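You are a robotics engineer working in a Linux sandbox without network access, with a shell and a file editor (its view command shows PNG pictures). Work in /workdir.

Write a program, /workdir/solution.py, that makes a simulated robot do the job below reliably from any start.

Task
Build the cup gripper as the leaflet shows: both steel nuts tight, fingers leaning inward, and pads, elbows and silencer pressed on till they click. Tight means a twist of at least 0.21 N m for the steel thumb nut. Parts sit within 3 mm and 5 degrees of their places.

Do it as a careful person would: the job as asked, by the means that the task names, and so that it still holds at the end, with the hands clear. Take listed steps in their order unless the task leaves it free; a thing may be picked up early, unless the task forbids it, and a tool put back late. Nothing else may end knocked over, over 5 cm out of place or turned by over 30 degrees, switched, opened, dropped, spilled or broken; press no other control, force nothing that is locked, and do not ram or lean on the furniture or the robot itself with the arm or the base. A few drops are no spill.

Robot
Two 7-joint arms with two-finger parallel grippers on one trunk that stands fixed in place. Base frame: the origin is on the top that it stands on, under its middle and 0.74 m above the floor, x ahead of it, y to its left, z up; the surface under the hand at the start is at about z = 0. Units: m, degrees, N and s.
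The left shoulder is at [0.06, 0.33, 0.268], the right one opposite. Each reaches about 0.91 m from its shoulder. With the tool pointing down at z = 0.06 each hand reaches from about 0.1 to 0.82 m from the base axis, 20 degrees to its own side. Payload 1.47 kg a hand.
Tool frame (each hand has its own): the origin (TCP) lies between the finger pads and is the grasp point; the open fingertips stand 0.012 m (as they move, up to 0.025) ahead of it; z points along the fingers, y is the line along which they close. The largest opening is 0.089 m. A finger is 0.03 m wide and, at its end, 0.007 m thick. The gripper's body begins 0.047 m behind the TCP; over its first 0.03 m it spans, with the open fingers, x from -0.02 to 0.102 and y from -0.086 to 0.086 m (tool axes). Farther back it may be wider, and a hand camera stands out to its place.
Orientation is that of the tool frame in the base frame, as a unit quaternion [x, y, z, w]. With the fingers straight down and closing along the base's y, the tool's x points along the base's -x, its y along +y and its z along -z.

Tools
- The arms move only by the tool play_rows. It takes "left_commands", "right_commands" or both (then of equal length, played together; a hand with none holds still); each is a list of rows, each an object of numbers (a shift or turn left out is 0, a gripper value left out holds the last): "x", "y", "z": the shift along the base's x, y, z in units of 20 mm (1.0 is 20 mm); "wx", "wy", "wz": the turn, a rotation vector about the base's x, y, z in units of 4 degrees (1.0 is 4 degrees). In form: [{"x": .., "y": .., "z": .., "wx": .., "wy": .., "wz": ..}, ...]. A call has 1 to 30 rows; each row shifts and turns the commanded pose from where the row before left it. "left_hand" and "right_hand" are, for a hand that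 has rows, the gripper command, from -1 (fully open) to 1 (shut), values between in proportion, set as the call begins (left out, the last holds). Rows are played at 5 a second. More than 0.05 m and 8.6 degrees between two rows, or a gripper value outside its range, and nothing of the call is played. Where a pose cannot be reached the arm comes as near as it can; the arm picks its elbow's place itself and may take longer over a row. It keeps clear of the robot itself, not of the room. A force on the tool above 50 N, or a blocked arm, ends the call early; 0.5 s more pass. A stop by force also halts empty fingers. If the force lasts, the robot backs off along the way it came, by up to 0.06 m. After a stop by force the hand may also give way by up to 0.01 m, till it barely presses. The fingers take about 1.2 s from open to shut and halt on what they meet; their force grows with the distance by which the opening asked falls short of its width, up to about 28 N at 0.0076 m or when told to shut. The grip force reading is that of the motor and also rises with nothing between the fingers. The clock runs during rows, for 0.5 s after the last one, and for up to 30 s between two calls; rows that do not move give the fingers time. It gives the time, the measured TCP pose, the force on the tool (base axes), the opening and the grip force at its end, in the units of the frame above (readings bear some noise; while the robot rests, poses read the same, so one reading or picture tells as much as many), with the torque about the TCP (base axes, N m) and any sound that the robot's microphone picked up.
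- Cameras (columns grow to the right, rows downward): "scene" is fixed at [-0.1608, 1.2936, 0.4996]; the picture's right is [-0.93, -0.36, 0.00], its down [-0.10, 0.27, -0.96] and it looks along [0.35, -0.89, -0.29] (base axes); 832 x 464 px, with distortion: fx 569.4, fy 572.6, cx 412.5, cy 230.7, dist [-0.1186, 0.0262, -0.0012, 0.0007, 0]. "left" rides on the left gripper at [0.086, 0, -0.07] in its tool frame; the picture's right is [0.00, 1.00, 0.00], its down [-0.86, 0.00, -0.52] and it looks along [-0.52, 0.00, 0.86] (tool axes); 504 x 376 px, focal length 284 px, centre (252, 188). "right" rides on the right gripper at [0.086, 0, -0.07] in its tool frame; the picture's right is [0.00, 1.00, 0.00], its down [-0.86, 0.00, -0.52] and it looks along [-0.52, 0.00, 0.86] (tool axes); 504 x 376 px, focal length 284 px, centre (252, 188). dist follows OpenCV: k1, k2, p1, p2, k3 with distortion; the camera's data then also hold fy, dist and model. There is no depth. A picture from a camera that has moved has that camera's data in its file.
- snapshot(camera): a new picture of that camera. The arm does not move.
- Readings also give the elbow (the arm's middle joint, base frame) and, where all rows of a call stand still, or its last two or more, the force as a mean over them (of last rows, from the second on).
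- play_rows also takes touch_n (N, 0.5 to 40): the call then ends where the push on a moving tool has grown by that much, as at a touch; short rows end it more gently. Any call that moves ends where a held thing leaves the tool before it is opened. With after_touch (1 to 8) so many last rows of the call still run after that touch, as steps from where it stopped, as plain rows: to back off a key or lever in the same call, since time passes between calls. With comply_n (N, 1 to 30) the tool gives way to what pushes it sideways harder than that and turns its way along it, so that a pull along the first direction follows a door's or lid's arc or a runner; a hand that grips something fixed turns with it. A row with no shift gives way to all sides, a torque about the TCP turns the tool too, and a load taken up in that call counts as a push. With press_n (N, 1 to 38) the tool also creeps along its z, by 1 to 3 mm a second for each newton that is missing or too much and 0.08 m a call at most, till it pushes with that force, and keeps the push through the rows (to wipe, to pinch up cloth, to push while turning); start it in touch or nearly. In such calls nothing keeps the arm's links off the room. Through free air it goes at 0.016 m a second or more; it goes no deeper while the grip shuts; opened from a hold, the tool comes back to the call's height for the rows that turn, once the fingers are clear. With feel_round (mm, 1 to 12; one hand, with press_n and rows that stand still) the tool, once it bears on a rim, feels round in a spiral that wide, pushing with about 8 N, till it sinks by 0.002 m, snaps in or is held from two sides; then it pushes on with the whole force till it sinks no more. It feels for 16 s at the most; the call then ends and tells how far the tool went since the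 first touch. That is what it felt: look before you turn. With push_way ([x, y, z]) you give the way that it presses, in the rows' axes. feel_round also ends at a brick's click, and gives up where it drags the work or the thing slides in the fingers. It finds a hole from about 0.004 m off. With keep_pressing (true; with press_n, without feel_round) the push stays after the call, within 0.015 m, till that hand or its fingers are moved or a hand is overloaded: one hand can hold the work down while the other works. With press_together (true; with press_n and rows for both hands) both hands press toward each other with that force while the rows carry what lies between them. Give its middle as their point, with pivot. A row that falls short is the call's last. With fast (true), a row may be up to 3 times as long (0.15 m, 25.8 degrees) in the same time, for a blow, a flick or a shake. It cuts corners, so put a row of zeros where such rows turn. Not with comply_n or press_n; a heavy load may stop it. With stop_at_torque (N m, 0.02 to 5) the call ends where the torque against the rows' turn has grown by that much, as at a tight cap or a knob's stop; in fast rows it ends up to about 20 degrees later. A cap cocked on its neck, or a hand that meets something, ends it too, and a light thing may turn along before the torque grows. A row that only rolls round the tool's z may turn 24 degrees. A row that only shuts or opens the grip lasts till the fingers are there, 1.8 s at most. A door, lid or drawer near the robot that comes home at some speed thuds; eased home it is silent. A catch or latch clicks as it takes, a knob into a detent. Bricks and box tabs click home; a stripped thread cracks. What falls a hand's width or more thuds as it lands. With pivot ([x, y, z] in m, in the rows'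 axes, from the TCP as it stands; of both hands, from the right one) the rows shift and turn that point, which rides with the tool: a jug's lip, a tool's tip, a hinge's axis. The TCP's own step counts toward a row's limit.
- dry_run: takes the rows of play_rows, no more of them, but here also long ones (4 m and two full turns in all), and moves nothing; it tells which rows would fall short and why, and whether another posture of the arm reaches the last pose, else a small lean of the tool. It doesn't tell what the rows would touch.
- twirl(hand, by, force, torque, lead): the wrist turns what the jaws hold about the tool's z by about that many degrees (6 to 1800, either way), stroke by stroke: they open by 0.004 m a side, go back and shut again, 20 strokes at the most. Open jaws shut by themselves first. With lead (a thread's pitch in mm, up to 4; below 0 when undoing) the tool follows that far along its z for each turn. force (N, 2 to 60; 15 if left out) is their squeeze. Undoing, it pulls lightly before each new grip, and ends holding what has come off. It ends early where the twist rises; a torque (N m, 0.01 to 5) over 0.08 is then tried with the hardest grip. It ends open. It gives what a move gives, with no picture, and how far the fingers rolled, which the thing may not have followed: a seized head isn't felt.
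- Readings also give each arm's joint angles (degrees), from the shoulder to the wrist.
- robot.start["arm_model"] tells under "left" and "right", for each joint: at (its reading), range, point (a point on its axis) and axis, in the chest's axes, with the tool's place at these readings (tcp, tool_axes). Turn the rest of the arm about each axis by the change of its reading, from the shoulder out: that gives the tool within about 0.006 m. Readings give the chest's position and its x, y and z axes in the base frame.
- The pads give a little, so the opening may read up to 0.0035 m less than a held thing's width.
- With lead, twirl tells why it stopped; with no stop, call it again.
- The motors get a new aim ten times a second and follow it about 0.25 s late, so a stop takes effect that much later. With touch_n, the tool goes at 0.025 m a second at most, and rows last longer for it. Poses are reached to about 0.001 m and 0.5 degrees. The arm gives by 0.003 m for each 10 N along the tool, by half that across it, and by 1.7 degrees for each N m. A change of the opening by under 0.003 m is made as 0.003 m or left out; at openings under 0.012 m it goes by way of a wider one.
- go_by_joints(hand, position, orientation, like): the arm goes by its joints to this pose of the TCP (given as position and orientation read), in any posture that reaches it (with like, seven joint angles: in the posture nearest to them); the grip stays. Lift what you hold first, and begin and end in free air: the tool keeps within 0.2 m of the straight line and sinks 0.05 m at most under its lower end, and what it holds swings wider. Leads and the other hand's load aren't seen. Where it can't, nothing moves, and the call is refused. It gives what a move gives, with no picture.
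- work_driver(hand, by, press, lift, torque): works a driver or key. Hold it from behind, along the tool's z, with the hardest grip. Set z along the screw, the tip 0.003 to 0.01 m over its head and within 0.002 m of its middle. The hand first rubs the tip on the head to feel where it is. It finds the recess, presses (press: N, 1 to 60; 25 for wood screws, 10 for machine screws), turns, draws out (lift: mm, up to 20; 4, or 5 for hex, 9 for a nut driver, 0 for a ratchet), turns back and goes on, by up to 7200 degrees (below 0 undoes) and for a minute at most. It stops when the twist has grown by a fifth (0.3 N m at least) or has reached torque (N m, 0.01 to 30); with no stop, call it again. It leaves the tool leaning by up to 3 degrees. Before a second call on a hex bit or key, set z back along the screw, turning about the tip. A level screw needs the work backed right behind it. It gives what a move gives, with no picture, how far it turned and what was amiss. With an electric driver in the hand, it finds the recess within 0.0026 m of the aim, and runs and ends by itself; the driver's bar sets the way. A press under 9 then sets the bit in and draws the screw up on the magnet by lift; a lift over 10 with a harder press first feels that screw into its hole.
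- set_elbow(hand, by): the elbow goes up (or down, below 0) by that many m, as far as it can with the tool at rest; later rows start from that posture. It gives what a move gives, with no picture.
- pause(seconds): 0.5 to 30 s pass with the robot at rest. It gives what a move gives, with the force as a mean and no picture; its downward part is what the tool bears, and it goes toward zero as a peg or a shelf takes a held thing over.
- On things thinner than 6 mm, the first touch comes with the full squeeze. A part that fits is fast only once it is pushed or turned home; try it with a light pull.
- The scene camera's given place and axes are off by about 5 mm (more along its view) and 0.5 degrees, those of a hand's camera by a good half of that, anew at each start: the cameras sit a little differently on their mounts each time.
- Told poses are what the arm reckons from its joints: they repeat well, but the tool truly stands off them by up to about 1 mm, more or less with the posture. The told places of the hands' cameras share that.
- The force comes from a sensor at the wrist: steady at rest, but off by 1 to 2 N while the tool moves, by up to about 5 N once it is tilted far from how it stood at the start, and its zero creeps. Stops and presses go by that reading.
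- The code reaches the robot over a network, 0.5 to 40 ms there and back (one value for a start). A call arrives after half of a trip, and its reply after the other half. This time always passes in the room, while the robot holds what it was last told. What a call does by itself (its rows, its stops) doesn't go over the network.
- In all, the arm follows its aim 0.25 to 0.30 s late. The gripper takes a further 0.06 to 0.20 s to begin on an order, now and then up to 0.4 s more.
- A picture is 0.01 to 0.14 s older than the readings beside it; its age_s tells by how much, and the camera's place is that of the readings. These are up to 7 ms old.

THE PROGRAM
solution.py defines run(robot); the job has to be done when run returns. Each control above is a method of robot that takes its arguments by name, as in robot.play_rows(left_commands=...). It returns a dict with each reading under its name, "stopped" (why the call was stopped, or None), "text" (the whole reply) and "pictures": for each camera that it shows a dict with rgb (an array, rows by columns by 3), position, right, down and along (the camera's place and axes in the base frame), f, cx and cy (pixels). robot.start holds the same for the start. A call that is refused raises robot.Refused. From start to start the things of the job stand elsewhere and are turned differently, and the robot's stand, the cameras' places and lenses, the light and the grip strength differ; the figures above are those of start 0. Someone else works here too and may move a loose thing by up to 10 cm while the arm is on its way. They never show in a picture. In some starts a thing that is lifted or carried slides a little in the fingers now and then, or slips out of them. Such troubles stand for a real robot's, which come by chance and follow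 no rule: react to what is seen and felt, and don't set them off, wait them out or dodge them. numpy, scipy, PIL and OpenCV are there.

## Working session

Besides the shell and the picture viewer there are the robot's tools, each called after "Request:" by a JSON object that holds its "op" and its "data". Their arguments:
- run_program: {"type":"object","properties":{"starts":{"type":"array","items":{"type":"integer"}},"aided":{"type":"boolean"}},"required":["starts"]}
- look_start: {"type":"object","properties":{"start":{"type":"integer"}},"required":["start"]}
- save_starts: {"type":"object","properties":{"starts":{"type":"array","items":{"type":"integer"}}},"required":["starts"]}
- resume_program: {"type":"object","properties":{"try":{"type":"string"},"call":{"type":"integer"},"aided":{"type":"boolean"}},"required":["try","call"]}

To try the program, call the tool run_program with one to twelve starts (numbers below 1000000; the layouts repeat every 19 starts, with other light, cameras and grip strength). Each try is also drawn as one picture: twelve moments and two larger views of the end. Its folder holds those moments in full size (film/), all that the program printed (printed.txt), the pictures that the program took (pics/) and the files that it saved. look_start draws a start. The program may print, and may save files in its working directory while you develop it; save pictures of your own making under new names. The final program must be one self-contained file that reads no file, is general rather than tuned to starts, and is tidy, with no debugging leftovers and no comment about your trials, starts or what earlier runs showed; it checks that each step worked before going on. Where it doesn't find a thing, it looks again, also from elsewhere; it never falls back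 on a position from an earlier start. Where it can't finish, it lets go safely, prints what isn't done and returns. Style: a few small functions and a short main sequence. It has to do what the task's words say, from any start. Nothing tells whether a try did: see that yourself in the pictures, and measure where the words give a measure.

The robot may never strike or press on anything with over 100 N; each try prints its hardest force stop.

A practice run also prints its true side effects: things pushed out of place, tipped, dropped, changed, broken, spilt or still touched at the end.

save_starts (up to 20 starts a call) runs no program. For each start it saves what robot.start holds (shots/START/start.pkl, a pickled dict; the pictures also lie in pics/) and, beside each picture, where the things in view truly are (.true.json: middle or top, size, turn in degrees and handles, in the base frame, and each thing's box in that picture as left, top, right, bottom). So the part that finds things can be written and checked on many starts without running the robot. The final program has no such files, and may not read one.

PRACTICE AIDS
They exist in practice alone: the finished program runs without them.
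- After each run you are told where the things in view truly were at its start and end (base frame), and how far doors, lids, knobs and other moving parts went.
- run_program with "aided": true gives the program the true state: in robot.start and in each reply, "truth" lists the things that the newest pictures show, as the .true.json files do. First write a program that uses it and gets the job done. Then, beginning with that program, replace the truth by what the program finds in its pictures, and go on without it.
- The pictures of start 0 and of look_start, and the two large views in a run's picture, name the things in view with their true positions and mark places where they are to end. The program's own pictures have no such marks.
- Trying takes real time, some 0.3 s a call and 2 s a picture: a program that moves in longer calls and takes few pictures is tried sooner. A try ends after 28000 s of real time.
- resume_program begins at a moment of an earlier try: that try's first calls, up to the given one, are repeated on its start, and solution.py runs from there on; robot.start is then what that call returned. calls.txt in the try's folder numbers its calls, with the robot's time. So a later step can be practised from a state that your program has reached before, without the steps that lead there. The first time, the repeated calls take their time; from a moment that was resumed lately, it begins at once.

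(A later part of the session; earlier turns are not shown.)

Request:
{"op": "run_program", "data": {"starts": [44,46,48,54,59,60,64,94], "aided": true}}

```text
start 44: the program ran to its end; ended at 2572 s after 1233 calls; force stops 0; side effects: none; picture: runs/034_start44/film.png
truly, at the start (base frame, m): wedge piston middle [0.244, 0.386, 0.024], turned 170.0 degrees; sliding jaw middle [0.177, -0.116, 0.021], turned -91.0 degrees; cup finger middle [0.123, -0.032, 0.038], turned 176.0 degrees; sliding jaw middle [0.234, -0.236, 0.021], turned 4.0 degrees; cup finger middle [0.081, -0.105, 0.038], turned -142.0 degrees; guide cover middle [0.371, 0.082, 0.006], turned 76.0 degrees; finger pad middle [0.426, -0.064, 0.013], turned -24.0 degrees; finger pad middle [0.369, -0.221, 0.013], turned -57.0 degrees; steel thumb nut middle [0.354, -0.118, 0.011], turned -79.0 degrees; air elbow middle [0.296, 0.269, 0.007], turned 151.0 degrees; steel thumb nut middle [0.249, -0.122, 0.011], turned -113.0 degrees; air elbow middle [0.229, 0.23, 0.007], turned -107.0 degrees; air silencer middle [0.091, 0.181, 0.01], turned -85.0 degrees; gripper leaflet middle [0.57, 0.124, 0.133], turned -87.0 degrees; cavity half middle [0.387, 0.486, 0.044], turned -90.0 degrees; cavity half middle [0.292, 0.486, 0.044], turned -90.0 degrees
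truly, at the end (base frame, m): wedge piston middle [0.256, 0.085, 0.03], turned -18.0 degrees; sliding jaw middle [0.257, 0.126, 0.045], turned 90.0 degrees; cup finger middle [0.123, -0.032, 0.038], turned 176.0 degrees; sliding jaw middle [0.256, 0.043, 0.045], turned -91.0 degrees; cup finger middle [0.081, -0.105, 0.038], turned -142.0 degrees; guide cover middle [0.256, 0.085, 0.042], turned 90.0 degrees; finger pad middle [0.426, -0.064, 0.013], turned -24.0 degrees; finger pad middle [0.369, -0.221, 0.013], turned -57.0 degrees; steel thumb nut middle [0.354, -0.118, 0.011], turned -79.0 degrees; air elbow middle [0.296, 0.269, 0.007], turned 151.0 degrees; steel thumb nut middle [0.249, -0.122, 0.011], turned -113.0 degrees; air elbow middle [0.229, 0.23, 0.007], turned -107.0 degrees; air silencer middle [0.091, 0.181, 0.01], turned -85.0 degrees; cavity half middle [0.292, 0.562, 0.044], turned 90.0 degrees; guide bush middle [0.357, 0.675, 0.05], turned -90.0 degrees; core pin middle [0.357, 0.725, 0.072], turned -90.0 degrees
piston: forced drop
right jaw: forced drop
left jaw: forced drop
left jaw: the fingers met something on the way down to the jaw
left jaw: the fingers met something on the way down to the jaw
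cover: forced drop
cover: forced drop
cover: stopped in row 3 (left hand): the held thing left the tool; the commanded pose is now the measured one
cover: stopped in row 3 (left hand): the held thing left the tool; the commanded pose is now the measured one
Not done: right nut, left nut, silencer, right elbow, left elbow, right finger, left finger, right pad, left pad

start 46: the program ran to its end; ended at 1281 s after 620 calls; force stops 0; side effects: none; picture: runs/034_start46/film.png
truly, at the start (base frame, m): wedge piston middle [0.3, 0.289, 0.024], turned 124.0 degrees; sliding jaw middle [0.37, -0.145, 0.021], turned 9.0 degrees; cup finger middle [0.293, -0.263, 0.038], turned -10.0 degrees; sliding jaw middle [0.215, -0.288, 0.021], turned 114.0 degrees; cup finger middle [0.167, -0.053, 0.038], turned 77.0 degrees; guide cover middle [0.354, 0.106, 0.006], turned -84.0 degrees; finger pad middle [0.257, -0.192, 0.013], turned 77.0 degrees; finger pad middle [0.304, -0.054, 0.013], turned -160.0 degrees; air elbow middle [0.355, 0.292, 0.007], turned 53.0 degrees; steel thumb nut middle [0.231, -0.063, 0.011], turned -57.0 degrees; air elbow middle [0.442, 0.275, 0.007], turned 103.0 degrees; air silencer middle [0.343, 0.368, 0.01], turned 121.0 degrees; cavity half middle [0.387, 0.536, 0.044], turned -90.0 degrees; gripper leaflet middle [0.563, 0.024, 0.133], turned -91.0 degrees; cavity half middle [0.387, 0.612, 0.044], turned 90.0 degrees; cavity half middle [0.292, 0.536, 0.044], turned -90.0 degrees
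truly, at the end (base frame, m): wedge piston middle [0.257, 0.135, 0.03], turned 143.0 degrees; sliding jaw middle [0.257, 0.094, 0.045], turned -90.0 degrees; cup finger middle [0.293, -0.263, 0.038], turned -10.0 degrees; sliding jaw middle [0.257, 0.175, 0.045], turned 90.0 degrees; cup finger middle [0.167, -0.053, 0.038], turned 77.0 degrees; guide cover middle [0.257, 0.135, 0.042], turned 90.0 degrees; finger pad middle [0.257, -0.192, 0.013], turned 77.0 degrees; finger pad middle [0.304, -0.054, 0.013], turned -160.0 degrees; steel thumb nut middle [0.074, -0.101, 0.011], turned -53.0 degrees; air elbow middle [0.355, 0.292, 0.007], turned 53.0 degrees; steel thumb nut middle [0.231, -0.063, 0.011], turned -57.0 degrees; air elbow middle [0.442, 0.275, 0.007], turned 103.0 degrees; air silencer middle [0.343, 0.368, 0.01], turned 121.0 degrees; cavity half middle [0.292, 0.612, 0.044], turned 90.0 degrees; cavity half middle [0.292, 0.536, 0.044], turned -90.0 degrees; cavity half middle [0.387, 0.612, 0.044], turned 90.0 degrees
piston: forced drop
right jaw: forced drop
left jaw: forced drop
cover: forced drop
cover: forced drop
Not done: right nut, left nut, silencer, right elbow, left elbow, right finger, left finger, right pad, left pad

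start 48: the program ran to its end; ended at 1423 s after 697 calls; force stops 0; side effects: none; picture: runs/034_start48/film.png
truly, at the start (base frame, m): wedge piston middle [0.366, 0.156, 0.024], turned 62.0 degrees; sliding jaw middle [0.195, -0.176, 0.021], turned 155.0 degrees; cup finger middle [0.215, -0.406, 0.038], turned -124.0 degrees; sliding jaw middle [0.467, -0.391, 0.021], turned 31.0 degrees; cup finger middle [0.122, -0.237, 0.038], turned -66.0 degrees; guide cover middle [0.348, -0.001, 0.006], turned -89.0 degrees; finger pad middle [0.153, -0.109, 0.013], turned 52.0 degrees; finger pad middle [0.416, -0.117, 0.013], turned -173.0 degrees; steel thumb nut middle [0.368, -0.178, 0.011], turned 28.0 degrees; air elbow middle [0.252, 0.146, 0.007], turned 121.0 degrees; steel thumb nut middle [0.329, -0.354, 0.011], turned 113.0 degrees; air elbow middle [0.184, 0.19, 0.007], turned -169.0 degrees; air silencer middle [0.108, 0.016, 0.01], turned -122.0 degrees; gripper leaflet middle [0.565, -0.022, 0.133], turned -90.0 degrees; gripper housing middle [0.238, -0.015, 0.032], turned -90.0 degrees; cavity half middle [0.387, 0.387, 0.044], turned -90.0 degrees
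truly, at the end (base frame, m): wedge piston middle [0.257, -0.015, 0.03], turned -36.0 degrees; sliding jaw middle [0.256, -0.055, 0.045], turned -90.0 degrees; cup finger middle [0.215, -0.406, 0.038], turned -124.0 degrees; sliding jaw middle [0.256, 0.025, 0.045], turned 90.0 degrees; cup finger middle [0.122, -0.237, 0.038], turned -66.0 degrees; guide cover middle [0.257, -0.015, 0.042], turned 90.0 degrees; finger pad middle [0.153, -0.109, 0.013], turned 52.0 degrees; finger pad middle [0.416, -0.117, 0.013], turned -173.0 degrees; steel thumb nut middle [0.368, -0.178, 0.011], turned 28.0 degrees; air elbow middle [0.252, 0.146, 0.007], turned 121.0 degrees; steel thumb nut middle [0.329, -0.354, 0.011], turned 113.0 degrees; air elbow middle [0.184, 0.19, 0.007], turned -169.0 degrees; air silencer middle [0.108, 0.016, 0.01], turned -122.0 degrees; core pin middle [0.357, 0.625, 0.072], turned -90.0 degrees; core pin middle [0.357, 0.675, 0.072], turned -90.0 degrees; guide bush middle [0.357, 0.575, 0.05], turned -90.0 degrees
piston: forced drop
right jaw: forced drop
left jaw: forced drop
cover: forced drop
cover: forced drop
Not done: right nut, left nut, silencer, right elbow, left elbow, right finger, left finger, right pad, left pad

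start 54: the program ran to its end; ended at 2093 s after 1046 calls; force stops 0; side effects: none; picture: runs/034_start54/film.png
truly, at the start (base frame, m): wedge piston middle [0.187, 0.278, 0.024], turned 151.0 degrees; sliding jaw middle [0.106, 0.067, 0.021], turned -69.0 degrees; cup finger middle [0.341, -0.059, 0.038], turned -133.0 degrees; sliding jaw middle [0.103, -0.046, 0.021], turned -4.0 degrees; cup finger middle [0.253, -0.308, 0.038], turned -108.0 degrees; guide cover middle [0.392, 0.118, 0.006], turned -98.0 degrees; finger pad middle [0.337, -0.28, 0.013], turned 125.0 degrees; finger pad middle [0.555, -0.299, 0.013], turned -178.0 degrees; steel thumb nut middle [0.157, -0.208, 0.011], turned 176.0 degrees; air elbow middle [0.301, 0.287, 0.007], turned 162.0 degrees; air elbow middle [0.153, 0.159, 0.007], turned 107.0 degrees; air silencer middle [0.084, 0.216, 0.01], turned 67.0 degrees; cavity half middle [0.387, 0.437, 0.044], turned -90.0 degrees; gripper leaflet middle [0.565, 0.035, 0.133], turned -90.0 degrees; cavity half middle [0.292, 0.437, 0.044], turned -90.0 degrees; cavity half middle [0.387, 0.512, 0.044], turned 90.0 degrees
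truly, at the end (base frame, m): wedge piston middle [0.257, 0.035, 0.03], turned -166.0 degrees; sliding jaw middle [0.257, -0.004, 0.045], turned -90.0 degrees; cup finger middle [0.377, -0.082, 0.038], turned -114.0 degrees; sliding jaw middle [0.257, 0.076, 0.045], turned 90.0 degrees; cup finger middle [0.253, -0.308, 0.038], turned -108.0 degrees; guide cover middle [0.257, 0.035, 0.042], turned -90.0 degrees; finger pad middle [0.337, -0.28, 0.013], turned 125.0 degrees; finger pad middle [0.555, -0.299, 0.013], turned -178.0 degrees; steel thumb nut middle [0.157, -0.208, 0.011], turned 176.0 degrees; air elbow middle [0.301, 0.287, 0.007], turned 162.0 degrees; steel thumb nut middle [0.226, -0.412, 0.011], turned 6.0 degrees; air elbow middle [0.153, 0.159, 0.007], turned 107.0 degrees; air silencer middle [0.084, 0.216, 0.01], turned 67.0 degrees; core pin middle [0.357, 0.675, 0.072], turned -90.0 degrees; guide bush middle [0.357, 0.625, 0.05], turned -90.0 degrees; core pin middle [0.357, 0.725, 0.072], turned -90.0 degrees
piston: forced drop
right jaw: forced drop
left jaw: forced drop
cover: forced drop
cover: forced drop
Not done: right nut, left nut, silencer, right elbow, left elbow, right finger, left finger, right pad, left pad

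start 59: the program ran to its end; ended at 1960 s after 905 calls; force stops 0; side effects: none; picture: runs/034_start59/film.png
truly, at the start (base frame, m): wedge piston middle [0.317, -0.025, 0.024], turned 110.0 degrees; sliding jaw middle [0.319, -0.76, 0.021], turned -14.0 degrees; cup finger middle [0.44, -0.57, 0.038], turned 93.0 degrees; sliding jaw middle [0.103, -0.55, 0.021], turned -139.0 degrees; cup finger middle [0.243, -0.573, 0.038], turned 72.0 degrees; guide cover middle [0.406, -0.255, 0.006], turned -80.0 degrees; finger pad middle [0.138, -0.671, 0.013], turned -157.0 degrees; finger pad middle [0.376, -0.626, 0.013], turned 67.0 degrees; steel thumb nut middle [0.189, -0.289, 0.011], turned -146.0 degrees; air elbow middle [0.117, -0.195, 0.007], turned -42.0 degrees; steel thumb nut middle [0.13, -0.479, 0.011], turned 18.0 degrees; air elbow middle [0.456, -0.085, 0.007], turned -97.0 degrees; air silencer middle [0.183, -0.132, 0.01], turned 100.0 degrees; cavity half middle [0.437, 0.086, 0.044], turned -90.0 degrees; cavity half middle [0.342, 0.086, 0.044], turned -90.0 degrees; cavity half middle [0.437, 0.162, 0.044], turned 90.0 degrees
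truly, at the end (base frame, m): wedge piston middle [0.307, -0.315, 0.03], turned -84.0 degrees; sliding jaw middle [0.378, -0.376, 0.013], turned -94.0 degrees; cup finger middle [0.44, -0.57, 0.038], turned 93.0 degrees; sliding jaw middle [0.307, -0.356, 0.045], turned -90.0 degrees; cup finger middle [0.243, -0.573, 0.038], turned 72.0 degrees; guide cover middle [0.382, -0.285, 0.022], turned -77.0 degrees; finger pad middle [0.138, -0.671, 0.013], turned -157.0 degrees; finger pad middle [0.376, -0.626, 0.013], turned 67.0 degrees; steel thumb nut middle [0.189, -0.289, 0.011], turned -146.0 degrees; air elbow middle [0.117, -0.195, 0.007], turned -42.0 degrees; steel thumb nut middle [0.13, -0.479, 0.011], turned 18.0 degrees; air elbow middle [0.456, -0.085, 0.007], turned -97.0 degrees; air silencer middle [0.183, -0.132, 0.01], turned 100.0 degrees; core pin middle [0.407, 0.375, 0.072], turned -90.0 degrees; core pin middle [0.407, 0.325, 0.072], turned -90.0 degrees; mould base middle [0.282, 0.35, 0.082], turned -90.0 degrees
piston: forced drop
right jaw: stopped in row 3 (right hand): the held thing left the tool; the commanded pose is now the measured one
right jaw: forced drop
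left jaw: the fingers met something on the way down to the jaw
left jaw: the fingers met something on the way down to the jaw
left jaw: the fingers met something on the way down to the jaw
left jaw: the fingers met something on the way down to the jaw
left jaw: the fingers met something on the way down to the jaw
cover: forced drop
cover: no arm can carry the cover
cover: no arm can carry the cover
cover: no arm can carry the cover
cover: no arm can carry the cover
Not done: cover, right nut, left nut, silencer, right elbow, left elbow, right finger, left finger, right pad, left pad

start 60: the program ran to its end; ended at 2423 s after 1126 calls; force stops 0; side effects: none; picture: runs/034_start60/film.png
truly, at the start (base frame, m): wedge piston middle [0.274, 0.233, 0.024], turned 55.0 degrees; sliding jaw middle [0.152, -0.221, 0.021], turned 142.0 degrees; cup finger middle [0.271, -0.173, 0.038], turned -81.0 degrees; sliding jaw middle [0.262, -0.278, 0.021], turned 62.0 degrees; cup finger middle [0.411, -0.276, 0.038], turned -118.0 degrees; guide cover middle [0.384, 0.021, 0.006], turned 97.0 degrees; finger pad middle [0.164, -0.117, 0.013], turned -85.0 degrees; finger pad middle [0.157, -0.04, 0.013], turned -145.0 degrees; steel thumb nut middle [0.398, -0.173, 0.011], turned 113.0 degrees; air elbow middle [0.163, 0.226, 0.007], turned -72.0 degrees; steel thumb nut middle [0.168, -0.342, 0.011], turned -105.0 degrees; air elbow middle [0.155, 0.113, 0.007], turned -35.0 degrees; air silencer middle [0.39, 0.257, 0.01], turned 51.0 degrees; gripper leaflet middle [0.563, -0.131, 0.133], turned -88.0 degrees; cavity half middle [0.387, 0.436, 0.044], turned -90.0 degrees; cavity half middle [0.292, 0.436, 0.044], turned -90.0 degrees
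truly, at the end (base frame, m): wedge piston middle [0.257, 0.035, 0.03], turned -180.0 degrees; sliding jaw middle [0.257, 0.077, 0.045], turned 90.0 degrees; cup finger middle [0.271, -0.173, 0.038], turned -81.0 degrees; sliding jaw middle [0.494, 0.172, 0.013], turned -135.0 degrees; cup finger middle [0.411, -0.276, 0.038], turned -118.0 degrees; guide cover middle [0.257, 0.036, 0.042], turned 90.0 degrees; finger pad middle [0.164, -0.117, 0.013], turned -85.0 degrees; finger pad middle [0.157, -0.04, 0.013], turned -145.0 degrees; steel thumb nut middle [0.398, -0.173, 0.011], turned 113.0 degrees; air elbow middle [0.163, 0.226, 0.007], turned -72.0 degrees; steel thumb nut middle [0.168, -0.342, 0.011], turned -105.0 degrees; air elbow middle [0.155, 0.113, 0.007], turned -35.0 degrees; air silencer middle [0.39, 0.257, 0.01], turned 51.0 degrees; core pin middle [0.357, 0.675, 0.072], turned -90.0 degrees; cavity half middle [0.292, 0.512, 0.044], turned 90.0 degrees; cavity half middle [0.387, 0.512, 0.044], turned 90.0 degrees
piston: forced drop
right jaw: forced drop
right jaw: the fingers met something on the way down to the jaw
right jaw: the fingers met something on the way down to the jaw
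right jaw: stopped in row 3 (left hand): the held thing left the tool; the commanded pose is now the measured one
right jaw: the fingers met something on the way down to the jaw
left jaw: forced drop
cover: forced drop
cover: the cover is not where it was
cover: stopped in row 3 (right hand): the held thing left the tool; the commanded pose is now the measured one
cover: forced drop
Not done: right nut, left nut, silencer, right elbow, left elbow, right finger, left finger, right pad, left pad

start 64: the program ran to its end; ended at 2204 s after 1027 calls; force stops 0; side effects: none; picture: runs/034_start64/film.png
truly, at the start (base frame, m): wedge piston middle [0.255, 0.111, 0.024], turned -114.0 degrees; sliding jaw middle [0.156, -0.166, 0.021], turned 43.0 degrees; cup finger middle [0.337, -0.364, 0.038], turned 2.0 degrees; sliding jaw middle [0.179, -0.29, 0.021], turned 2.0 degrees; cup finger middle [0.277, -0.32, 0.038], turned -17.0 degrees; guide cover middle [0.426, -0.151, 0.006], turned -89.0 degrees; finger pad middle [0.246, -0.266, 0.013], turned -80.0 degrees; finger pad middle [0.226, -0.432, 0.013], turned -5.0 degrees; steel thumb nut middle [0.442, -0.418, 0.011], turned 92.0 degrees; air elbow middle [0.406, 0.094, 0.007], turned -168.0 degrees; steel thumb nut middle [0.306, -0.457, 0.011], turned 52.0 degrees; air elbow middle [0.193, -0.014, 0.007], turned -161.0 degrees; cavity half middle [0.342, 0.287, 0.044], turned -90.0 degrees; cavity half middle [0.437, 0.287, 0.044], turned -90.0 degrees; cavity half middle [0.342, 0.362, 0.044], turned 90.0 degrees; cavity half middle [0.437, 0.362, 0.044], turned 90.0 degrees
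truly, at the end (base frame, m): wedge piston middle [0.307, -0.115, 0.03], turned 163.0 degrees; sliding jaw middle [0.307, -0.156, 0.045], turned -90.0 degrees; cup finger middle [0.337, -0.364, 0.038], turned 2.0 degrees; sliding jaw middle [0.307, -0.074, 0.045], turned 90.0 degrees; cup finger middle [0.277, -0.32, 0.038], turned -17.0 degrees; guide cover middle [0.359, -0.061, 0.023], turned 90.0 degrees; finger pad middle [0.246, -0.266, 0.013], turned -80.0 degrees; finger pad middle [0.226, -0.432, 0.013], turned -5.0 degrees; steel thumb nut middle [0.442, -0.418, 0.011], turned 92.0 degrees; air elbow middle [0.406, 0.094, 0.007], turned -168.0 degrees; steel thumb nut middle [0.306, -0.457, 0.011], turned 52.0 degrees; air elbow middle [0.193, -0.014, 0.007], turned -161.0 degrees; core pin middle [0.407, 0.575, 0.072], turned -90.0 degrees; core pin middle [0.407, 0.525, 0.072], turned -90.0 degrees; mould base middle [0.282, 0.55, 0.082], turned -90.0 degrees; guide bush middle [0.407, 0.475, 0.05], turned -90.0 degrees
piston: forced drop
right jaw: forced drop
left jaw: forced drop
left jaw: the fingers missed the jaw
left jaw: the fingers missed the jaw
cover: stopped in row 3 (right hand): the held thing left the tool; the commanded pose is now the measured one
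cover: forced drop
cover: no arm can carry the cover
cover: no arm can carry the cover
cover: no arm can carry the cover
cover: no arm can carry the cover
Not done: cover, right nut, left nut, silencer, right elbow, left elbow, right finger, left finger, right pad, left pad

start 94: the program ran to its end; ended at 1834 s after 904 calls; force stops 0; side effects: none; picture: runs/034_start94/film.png
truly, at the start (base frame, m): wedge piston middle [0.309, 0.317, 0.024], turned 97.0 degrees; sliding jaw middle [0.215, -0.284, 0.021], turned -60.0 degrees; cup finger middle [0.297, -0.375, 0.038], turned 40.0 degrees; sliding jaw middle [0.237, -0.143, 0.021], turned -43.0 degrees; cup finger middle [0.38, -0.193, 0.038], turned 32.0 degrees; guide cover middle [0.407, 0.0, 0.006], turned -83.0 degrees; finger pad middle [0.285, -0.219, 0.013], turned 111.0 degrees; finger pad middle [0.343, -0.267, 0.013], turned 166.0 degrees; steel thumb nut middle [0.158, -0.117, 0.011], turned 7.0 degrees; air elbow middle [0.128, 0.056, 0.007], turned 12.0 degrees; steel thumb nut middle [0.449, -0.227, 0.011], turned -54.0 degrees; air elbow middle [0.165, 0.111, 0.007], turned 128.0 degrees; air silencer middle [0.41, 0.158, 0.01], turned 57.0 degrees; gripper leaflet middle [0.586, 0.096, 0.133], turned -87.0 degrees; cavity half middle [0.437, 0.437, 0.044], turned -90.0 degrees; cavity half middle [0.342, 0.437, 0.044], turned -90.0 degrees
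truly, at the end (base frame, m): wedge piston middle [0.307, 0.035, 0.03], turned 14.0 degrees; sliding jaw middle [0.307, -0.006, 0.045], turned -90.0 degrees; cup finger middle [0.297, -0.375, 0.038], turned 40.0 degrees; sliding jaw middle [0.307, 0.075, 0.045], turned 90.0 degrees; cup finger middle [0.38, -0.193, 0.038], turned 32.0 degrees; guide cover middle [0.307, 0.035, 0.042], turned 90.0 degrees; finger pad middle [0.285, -0.219, 0.013], turned 111.0 degrees; finger pad middle [0.343, -0.267, 0.013], turned 166.0 degrees; steel thumb nut middle [0.158, -0.117, 0.011], turned 7.0 degrees; air elbow middle [0.128, 0.056, 0.007], turned 12.0 degrees; steel thumb nut middle [0.449, -0.227, 0.011], turned -54.0 degrees; air elbow middle [0.165, 0.111, 0.007], turned 128.0 degrees; air silencer middle [0.429, 0.125, 0.01], turned -68.0 degrees; core pin middle [0.407, 0.675, 0.072], turned -90.0 degrees; guide bush middle [0.407, 0.625, 0.05], turned -90.0 degrees; cavity half middle [0.342, 0.512, 0.044], turned 90.0 degrees
piston: forced drop
right jaw: forced drop
right jaw: stopped in row 8 (left hand): the held thing left the tool; the commanded pose is now the measured one
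left jaw: forced drop
cover: forced drop
cover: forced drop
cover: the fingers missed the cover
Not done: right nut, left nut, silencer, right elbow, left elbow, right finger, left finger, right pad, left pad
```

```bash
cd /workdir; cat build.sh; wc -l src/*.py
```

```text
#!/bin/sh
# ./build.sh dev [extra] -> with instrumentation
cd /workdir; cat src/*.py > solution.py; [ "$1" = dev ] && cat dev/debug.py >> solution.py; [ -n "$2" ] && cat dev/$2.py >> solution.py; python -m py_compile solution.py; wc -l solution.py
  183 src/a_geometry.py
  194 src/b_parts.py
  465 src/c_vision.py
  184 src/d_motion.py
  166 src/e_bench.py
  216 src/f_plan.py
  266 src/g_job.py
 1674 total
```

```bash
cd /workdir; cat src/f_plan.py
```

```text
# ---------------------------------------------------------------- choosing how to carry a part

EASY = 7                   # a direct move that costs less is taken without looking for a better way


@dataclass(eq=False)
class Hold:
    """A way to take a part."""
    tool: np.ndarray       # the tool's pose in the part's frame as the fingers shut
    held: np.ndarray       # the part's pose in the tool frame once they have
    width: float           # of the part, in mm
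    gap: int               # how wide the fingers open for it
    skew: float            # how far the fingers stand askew to the part
    cost: float
    rough: bool = False    # whether it leaves the part's pose in doubt


@dataclass(eq=False)
class Move:
    arm: Arm
    hold: Hold
    target: np.ndarray     # where the part is to go
    cost: float


def upright(pose):
    return pose[2, 2] > 0.95


def tool_at(point, across, pitch, grip):
    """The tool's pose with a point between its pads, as deep as the bench and the part allow.
    It leans by pitch about the line of closing; above 0 the camera is raised."""
    sin, cos = np.sin(np.radians(pitch)), np.cos(np.radians(pitch))
    share = min(grip.depth, point[2] / MM - 1.5) / (15 * abs(sin) + grip.depth * cos)
    on_pad = (np.sign(-pitch) * 15 * (1 - share) * MM, 0, fingertip(grip.width * MM) - grip.depth * share * MM)
    return frame(point, (across - 90) * Z) @ DOWN @ spin(pitch, Y) @ frame(-np.array(on_pad))


def fouls(kind, held, width):
    """Whether a finger would meet the part anywhere but on the faces that it grips."""
    tips = np.array([(x, y, 0) for x in range(-15, 16, 5) for y in both(width / 2 + 1.5)]) * MM + fingertip(width * MM) * Z
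    return kind.shape.entry(apply(inv(held), tips), apply(inv(held), tips - 0.04 * Z)).min() < 1


def holds(kind, pose, grips, pitches, skews=(0,)):
    """The ways to take a part with fingers that close along a level line."""
    twins = kind.alike(pose)
    turns = [(0, 0)] if len(twins) > 2 else list(itertools.product((0, 180), skews))
    for twin, (rank, grip) in itertools.product(twins, enumerate(grips)):
        across, point = twin[:3, :3] @ grip.across, apply(twin, np.array(grip.point) * MM)
        if abs(across[2]) < 0.22 and point[2] > 0.005:
            for pitch, (flip, skew) in itertools.product(pitches, turns):
                square, tool = (tool_at(point, heading(across) + flip + turn, pitch, grip) for turn in (0, skew))
                if not fouls(kind, inv(square) @ twin, grip.width):
                    gap, cost = grip.width + 14 + abs(skew) // 2, rank + abs(pitch) / 40 + abs(skew) / 6 + (skew / 26) ** 6
                    yield Hold(inv(pose) @ tool, inv(square) @ twin, grip.width, gap, skew, cost)


def rough_holds(kind, pose):
    """The ways to take a part however it lies: at any of its pinches, and with any spot of the pads."""
    ways = list(itertools.product((-90, 90), (0, 10, -10, 20, -20, 35), (0, 6, -6, 11, -11), (9, 4, 2)))
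    for rank, (lines, point, width) in enumerate(kind.pinches):
        for across in np.array(lines) @ pose[:3, :3].T:
            slope = np.degrees(np.arcsin(min(abs(across[2]), 1)))
            for flip, pitch, along, depth in ways if slope < (8 if lines is ROUND else 35) else ():
                tool = frame(apply(pose, np.array(point) * MM), (heading(across) + flip) * Z) @ DOWN @ spin(pitch, Y)
                tool = tool @ frame((along * MM, 0, depth * MM - fingertip(width * MM)))
                held, gap = inv(tool) @ pose, round(width + 8 + slope / 3)
                clears_palm = apply(held, kind.shape.corners)[:, 2].min() > -0.04
                if clears_palm and not shortfall(tool, width) and not fouls(kind, held, gap - 8):
                    cost = TIGHT + rank / 2 + slope / 6 + abs(pitch) / 20 + abs(along) / 5 + 8 / depth
                    yield Hold(inv(pose) @ tool, held, width, gap, slope, cost, rough=True)


def shortfall(tool, gap):
    """By how much the hand would have to be higher to stay clear of the bench."""
    return max(0, 1.5 * MM - apply(tool, hand_shape(gap).corners)[:, 2].min())


class Planner:
    """Finds the next move that brings a part to its slot, if need be by way of a free spot on the bench."""

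    def __init__(self, bench, part, slot):
        self.bench, self.part, self.kind, self.slot = bench, part, part.kind, slot
        self.ground, self.efforts, self.takeable = bench.ground(part, stand=True), {}, {}

    def effort(self, arm, tool, gap):
        key = arm, (tool.round(3) + 0.0).tobytes(), gap
        if key not in self.efforts:
            strain = arm.strain(tool) + sum(3 + 3 * close(pose, tool) for pose in arm.shunned if apart(pose, tool) < 0.03)
            self.efforts[key] = strain + self.ground.crowding(arm, tool, gap) if strain < np.inf else strain
        return self.efforts[key]

    def picks(self, pose, holds):
        for hold, arm in itertools.product(holds, self.bench.arms):
            cost = hold.cost + self.effort(arm, pose @ hold.tool, hold.gap)
            if cost < np.inf:
                yield Move(arm, hold, pose, cost)

    def moves(self, picks, targets):
        """The ways to go on from the picks to the targets, which come with their costs; the best first.
        Where the fingers would meet the bench first, the part may be let go from just above it."""
        found = []
        for pick, (target, cost) in itertools.product(picks, targets):
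            tool, gap = target @ inv(pick.hold.held), round(pick.hold.width + 12)
            if (fall := shortfall(tool, gap)) < (20 if pick.hold.rough else 6) * MM:
                cost += pick.cost + 3 * max(fall / MM - 1.2, 0) + self.effort(pick.arm, above(tool, fall), gap)
                found += [Move(pick.arm, pick.hold, target, cost)] * bool(cost < np.inf)
        return sorted(found, key=lambda move: move.cost)

    def direct(self, pose=None):
        """The moves to the slot, from this pose if one is given; only a kind's best grip is true enough for that."""
        pose = self.part.pose if pose is None else pose
        picks = self.picks(pose, holds(self.kind, pose, self.kind.grips[:1], (0,))) if upright(pose) else []
        return self.moves(picks, [(twin, 0) for twin in self.kind.alike(self.slot)])

    @cached_property
    def spots(self):
        """Some places near the part that have room all round, with their costs."""
        room = cv2.distanceTransform((self.ground.tops == 0).astype('uint8'), cv2.DIST_L2, 5) * CELL
        worth = np.minimum(room, 0.1) - 0.08 * np.linalg.norm(CELLS - self.part.middle, axis=2)
        reach = np.min([np.linalg.norm(CELLS - arm.base, axis=2) for arm in self.bench.arms], axis=0)
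        worth[(room < min(self.kind.shape.radius, 0.045) + 0.015) | (abs(reach - 0.38) > 0.14) | (CELLS[..., 0] < 0.14)] = -1
        found = []
        while len(found) < 6 and worth.max() > -1:
            best = np.unravel_index(worth.argmax(), worth.shape)
            found.append((CELLS[best], 2 - 20 * worth[best]))
            worth[np.linalg.norm(CELLS - CELLS[best], axis=2) < 0.11] = -1
        return found

    def placings(self, rest):
        """A pose at rest turned every way on the free spots, where it fits, with the spots' costs."""
        for (spot, cost), yaw in itertools.product(self.spots, range(0, 360, 30)):
            pose = frame(spot, yaw * Z) @ rest
            if self.ground.dip(pose, self.kind.shape.cloud, 1) < MM:
                yield pose, cost

    def rests(self, down):
        """Poses on the free spots, each with what it would cost to go on: to the slot, or from lying to standing."""
        found = []
        for pose, cost in self.placings(self.kind.rest(down)):
            if upright(pose):
                onward = self.direct(pose)
            else:
                onward = self.moves(self.picks(pose, holds(self.kind, pose, self.kind.grips, (55, -35))), self.rightings(down))
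            if onward:
                found.append((pose, cost + onward[0].cost))
        return found

    @cached_property
    def stands(self):
        return self.rests(-Z)

    def rightings(self, down):
        """The stands; for a part that lies head down also those that a quarter turn reaches, to settle from."""
        down, rest = unit(np.array(down, float)), self.kind.rest
        if not 0.1 < down[2] < 0.95:
            return self.stands
        lean = inv(rest(-Z)) @ rest(down[2] * down - Z)
        return self.stands + [(pose @ lean, cost + 3) for pose, cost in self.stands]

    def staged(self):
        """The moves that stand the part on a free spot, or lay it there so that it can be stood up next."""
        pose, down, stops = self.part.pose, -self.part.pose[2, :3], self.part.stops
        targets = [(target, cost + 3) for target, cost in self.rightings(down)]
        if not upright(pose):
            targets += [(target, cost + 7 + 6 * len(stops)) for target, cost in self.rests(-X if down[2] > 0.95 else down)
                        if not any(close(target, stop) for stop in stops)]
        ways = holds(self.kind, pose, self.kind.grips, (0, 20, -20, 35, -35, 55), (0, 12, -12, 24, -24, 36, -36))
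        return self.moves(self.picks(pose, ways), targets)

    def rough(self):
        """The moves that just bring the part to a free spot, where it may settle as it will."""
        pose = self.part.pose
        picks = sorted(self.picks(pose, rough_holds(self.kind, pose)), key=lambda pick: pick.cost)[:60]
        foot = np.r_[self.part.middle[:2], apply(pose, self.kind.shape.corners)[:, 2].min()]
        return self.moves(picks, self.placings(shifted(pose, -foot)))

    def works(self, move):
        """Whether the robot itself finds the move within reach."""
        arm, hold = move.arm, move.hold
        if self.takeable.get((arm, hold), 3) == 0:
            return False
        self.bench.park(next(other for other in self.bench.arms if other is not arm))
        ground, pick, place = self.bench.ground(self.part), self.part.pose @ hold.tool, move.target @ inv(hold.held)
        there = ground.route(arm, arm.pose, above(pick), cloud_of(hold.gap)) + [pick] * 3
        back = ground.route(arm, above(pick), arm.home, cloud_of(hold.gap))
        if (arm, hold) not in self.takeable and not arm.reaches(there + back):
            self.takeable[arm, hold] = 0
            return False
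        self.takeable[arm, hold] = self.takeable.get((arm, hold), 3) - 1
        onward = ground.route(arm, above(pick), above(place), cloud_of(hold.gap, self.part, hold.held))
        return arm.reaches(there + onward + [place] * 3)


def above(pose, height=0.045):
    return shifted(pose, height * Z)


def choose_move(bench, parts, slot):
    """The part to take next and its move. A stop on the way has to be worth it, and a rough hold is the last
    resort. A stray part goes first, as it may be in the way, and by way of a stop, as its pose is not sure."""
    for arm in bench.arms:
        if arm.askew:
            bench.park(arm)
    strays, options = [part for part in parts if part.stray], []
    planners = [Planner(bench, part, slot) for part in strays or parts]
    ways = (Planner.direct, EASY), (Planner.staged, TIGHT), (Planner.rough, np.inf)
    for way, dearest in ways[1:] if strays else ways:
        options += [(planner, move) for planner in planners for move in way(planner)]
        for planner, move in sorted(options, key=lambda option: option[1].cost):
            if move.cost < dearest and planner.works(move):
                return planner.part, move
    raise Trouble(f'no arm can carry the {parts[0].kind.name}')
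```

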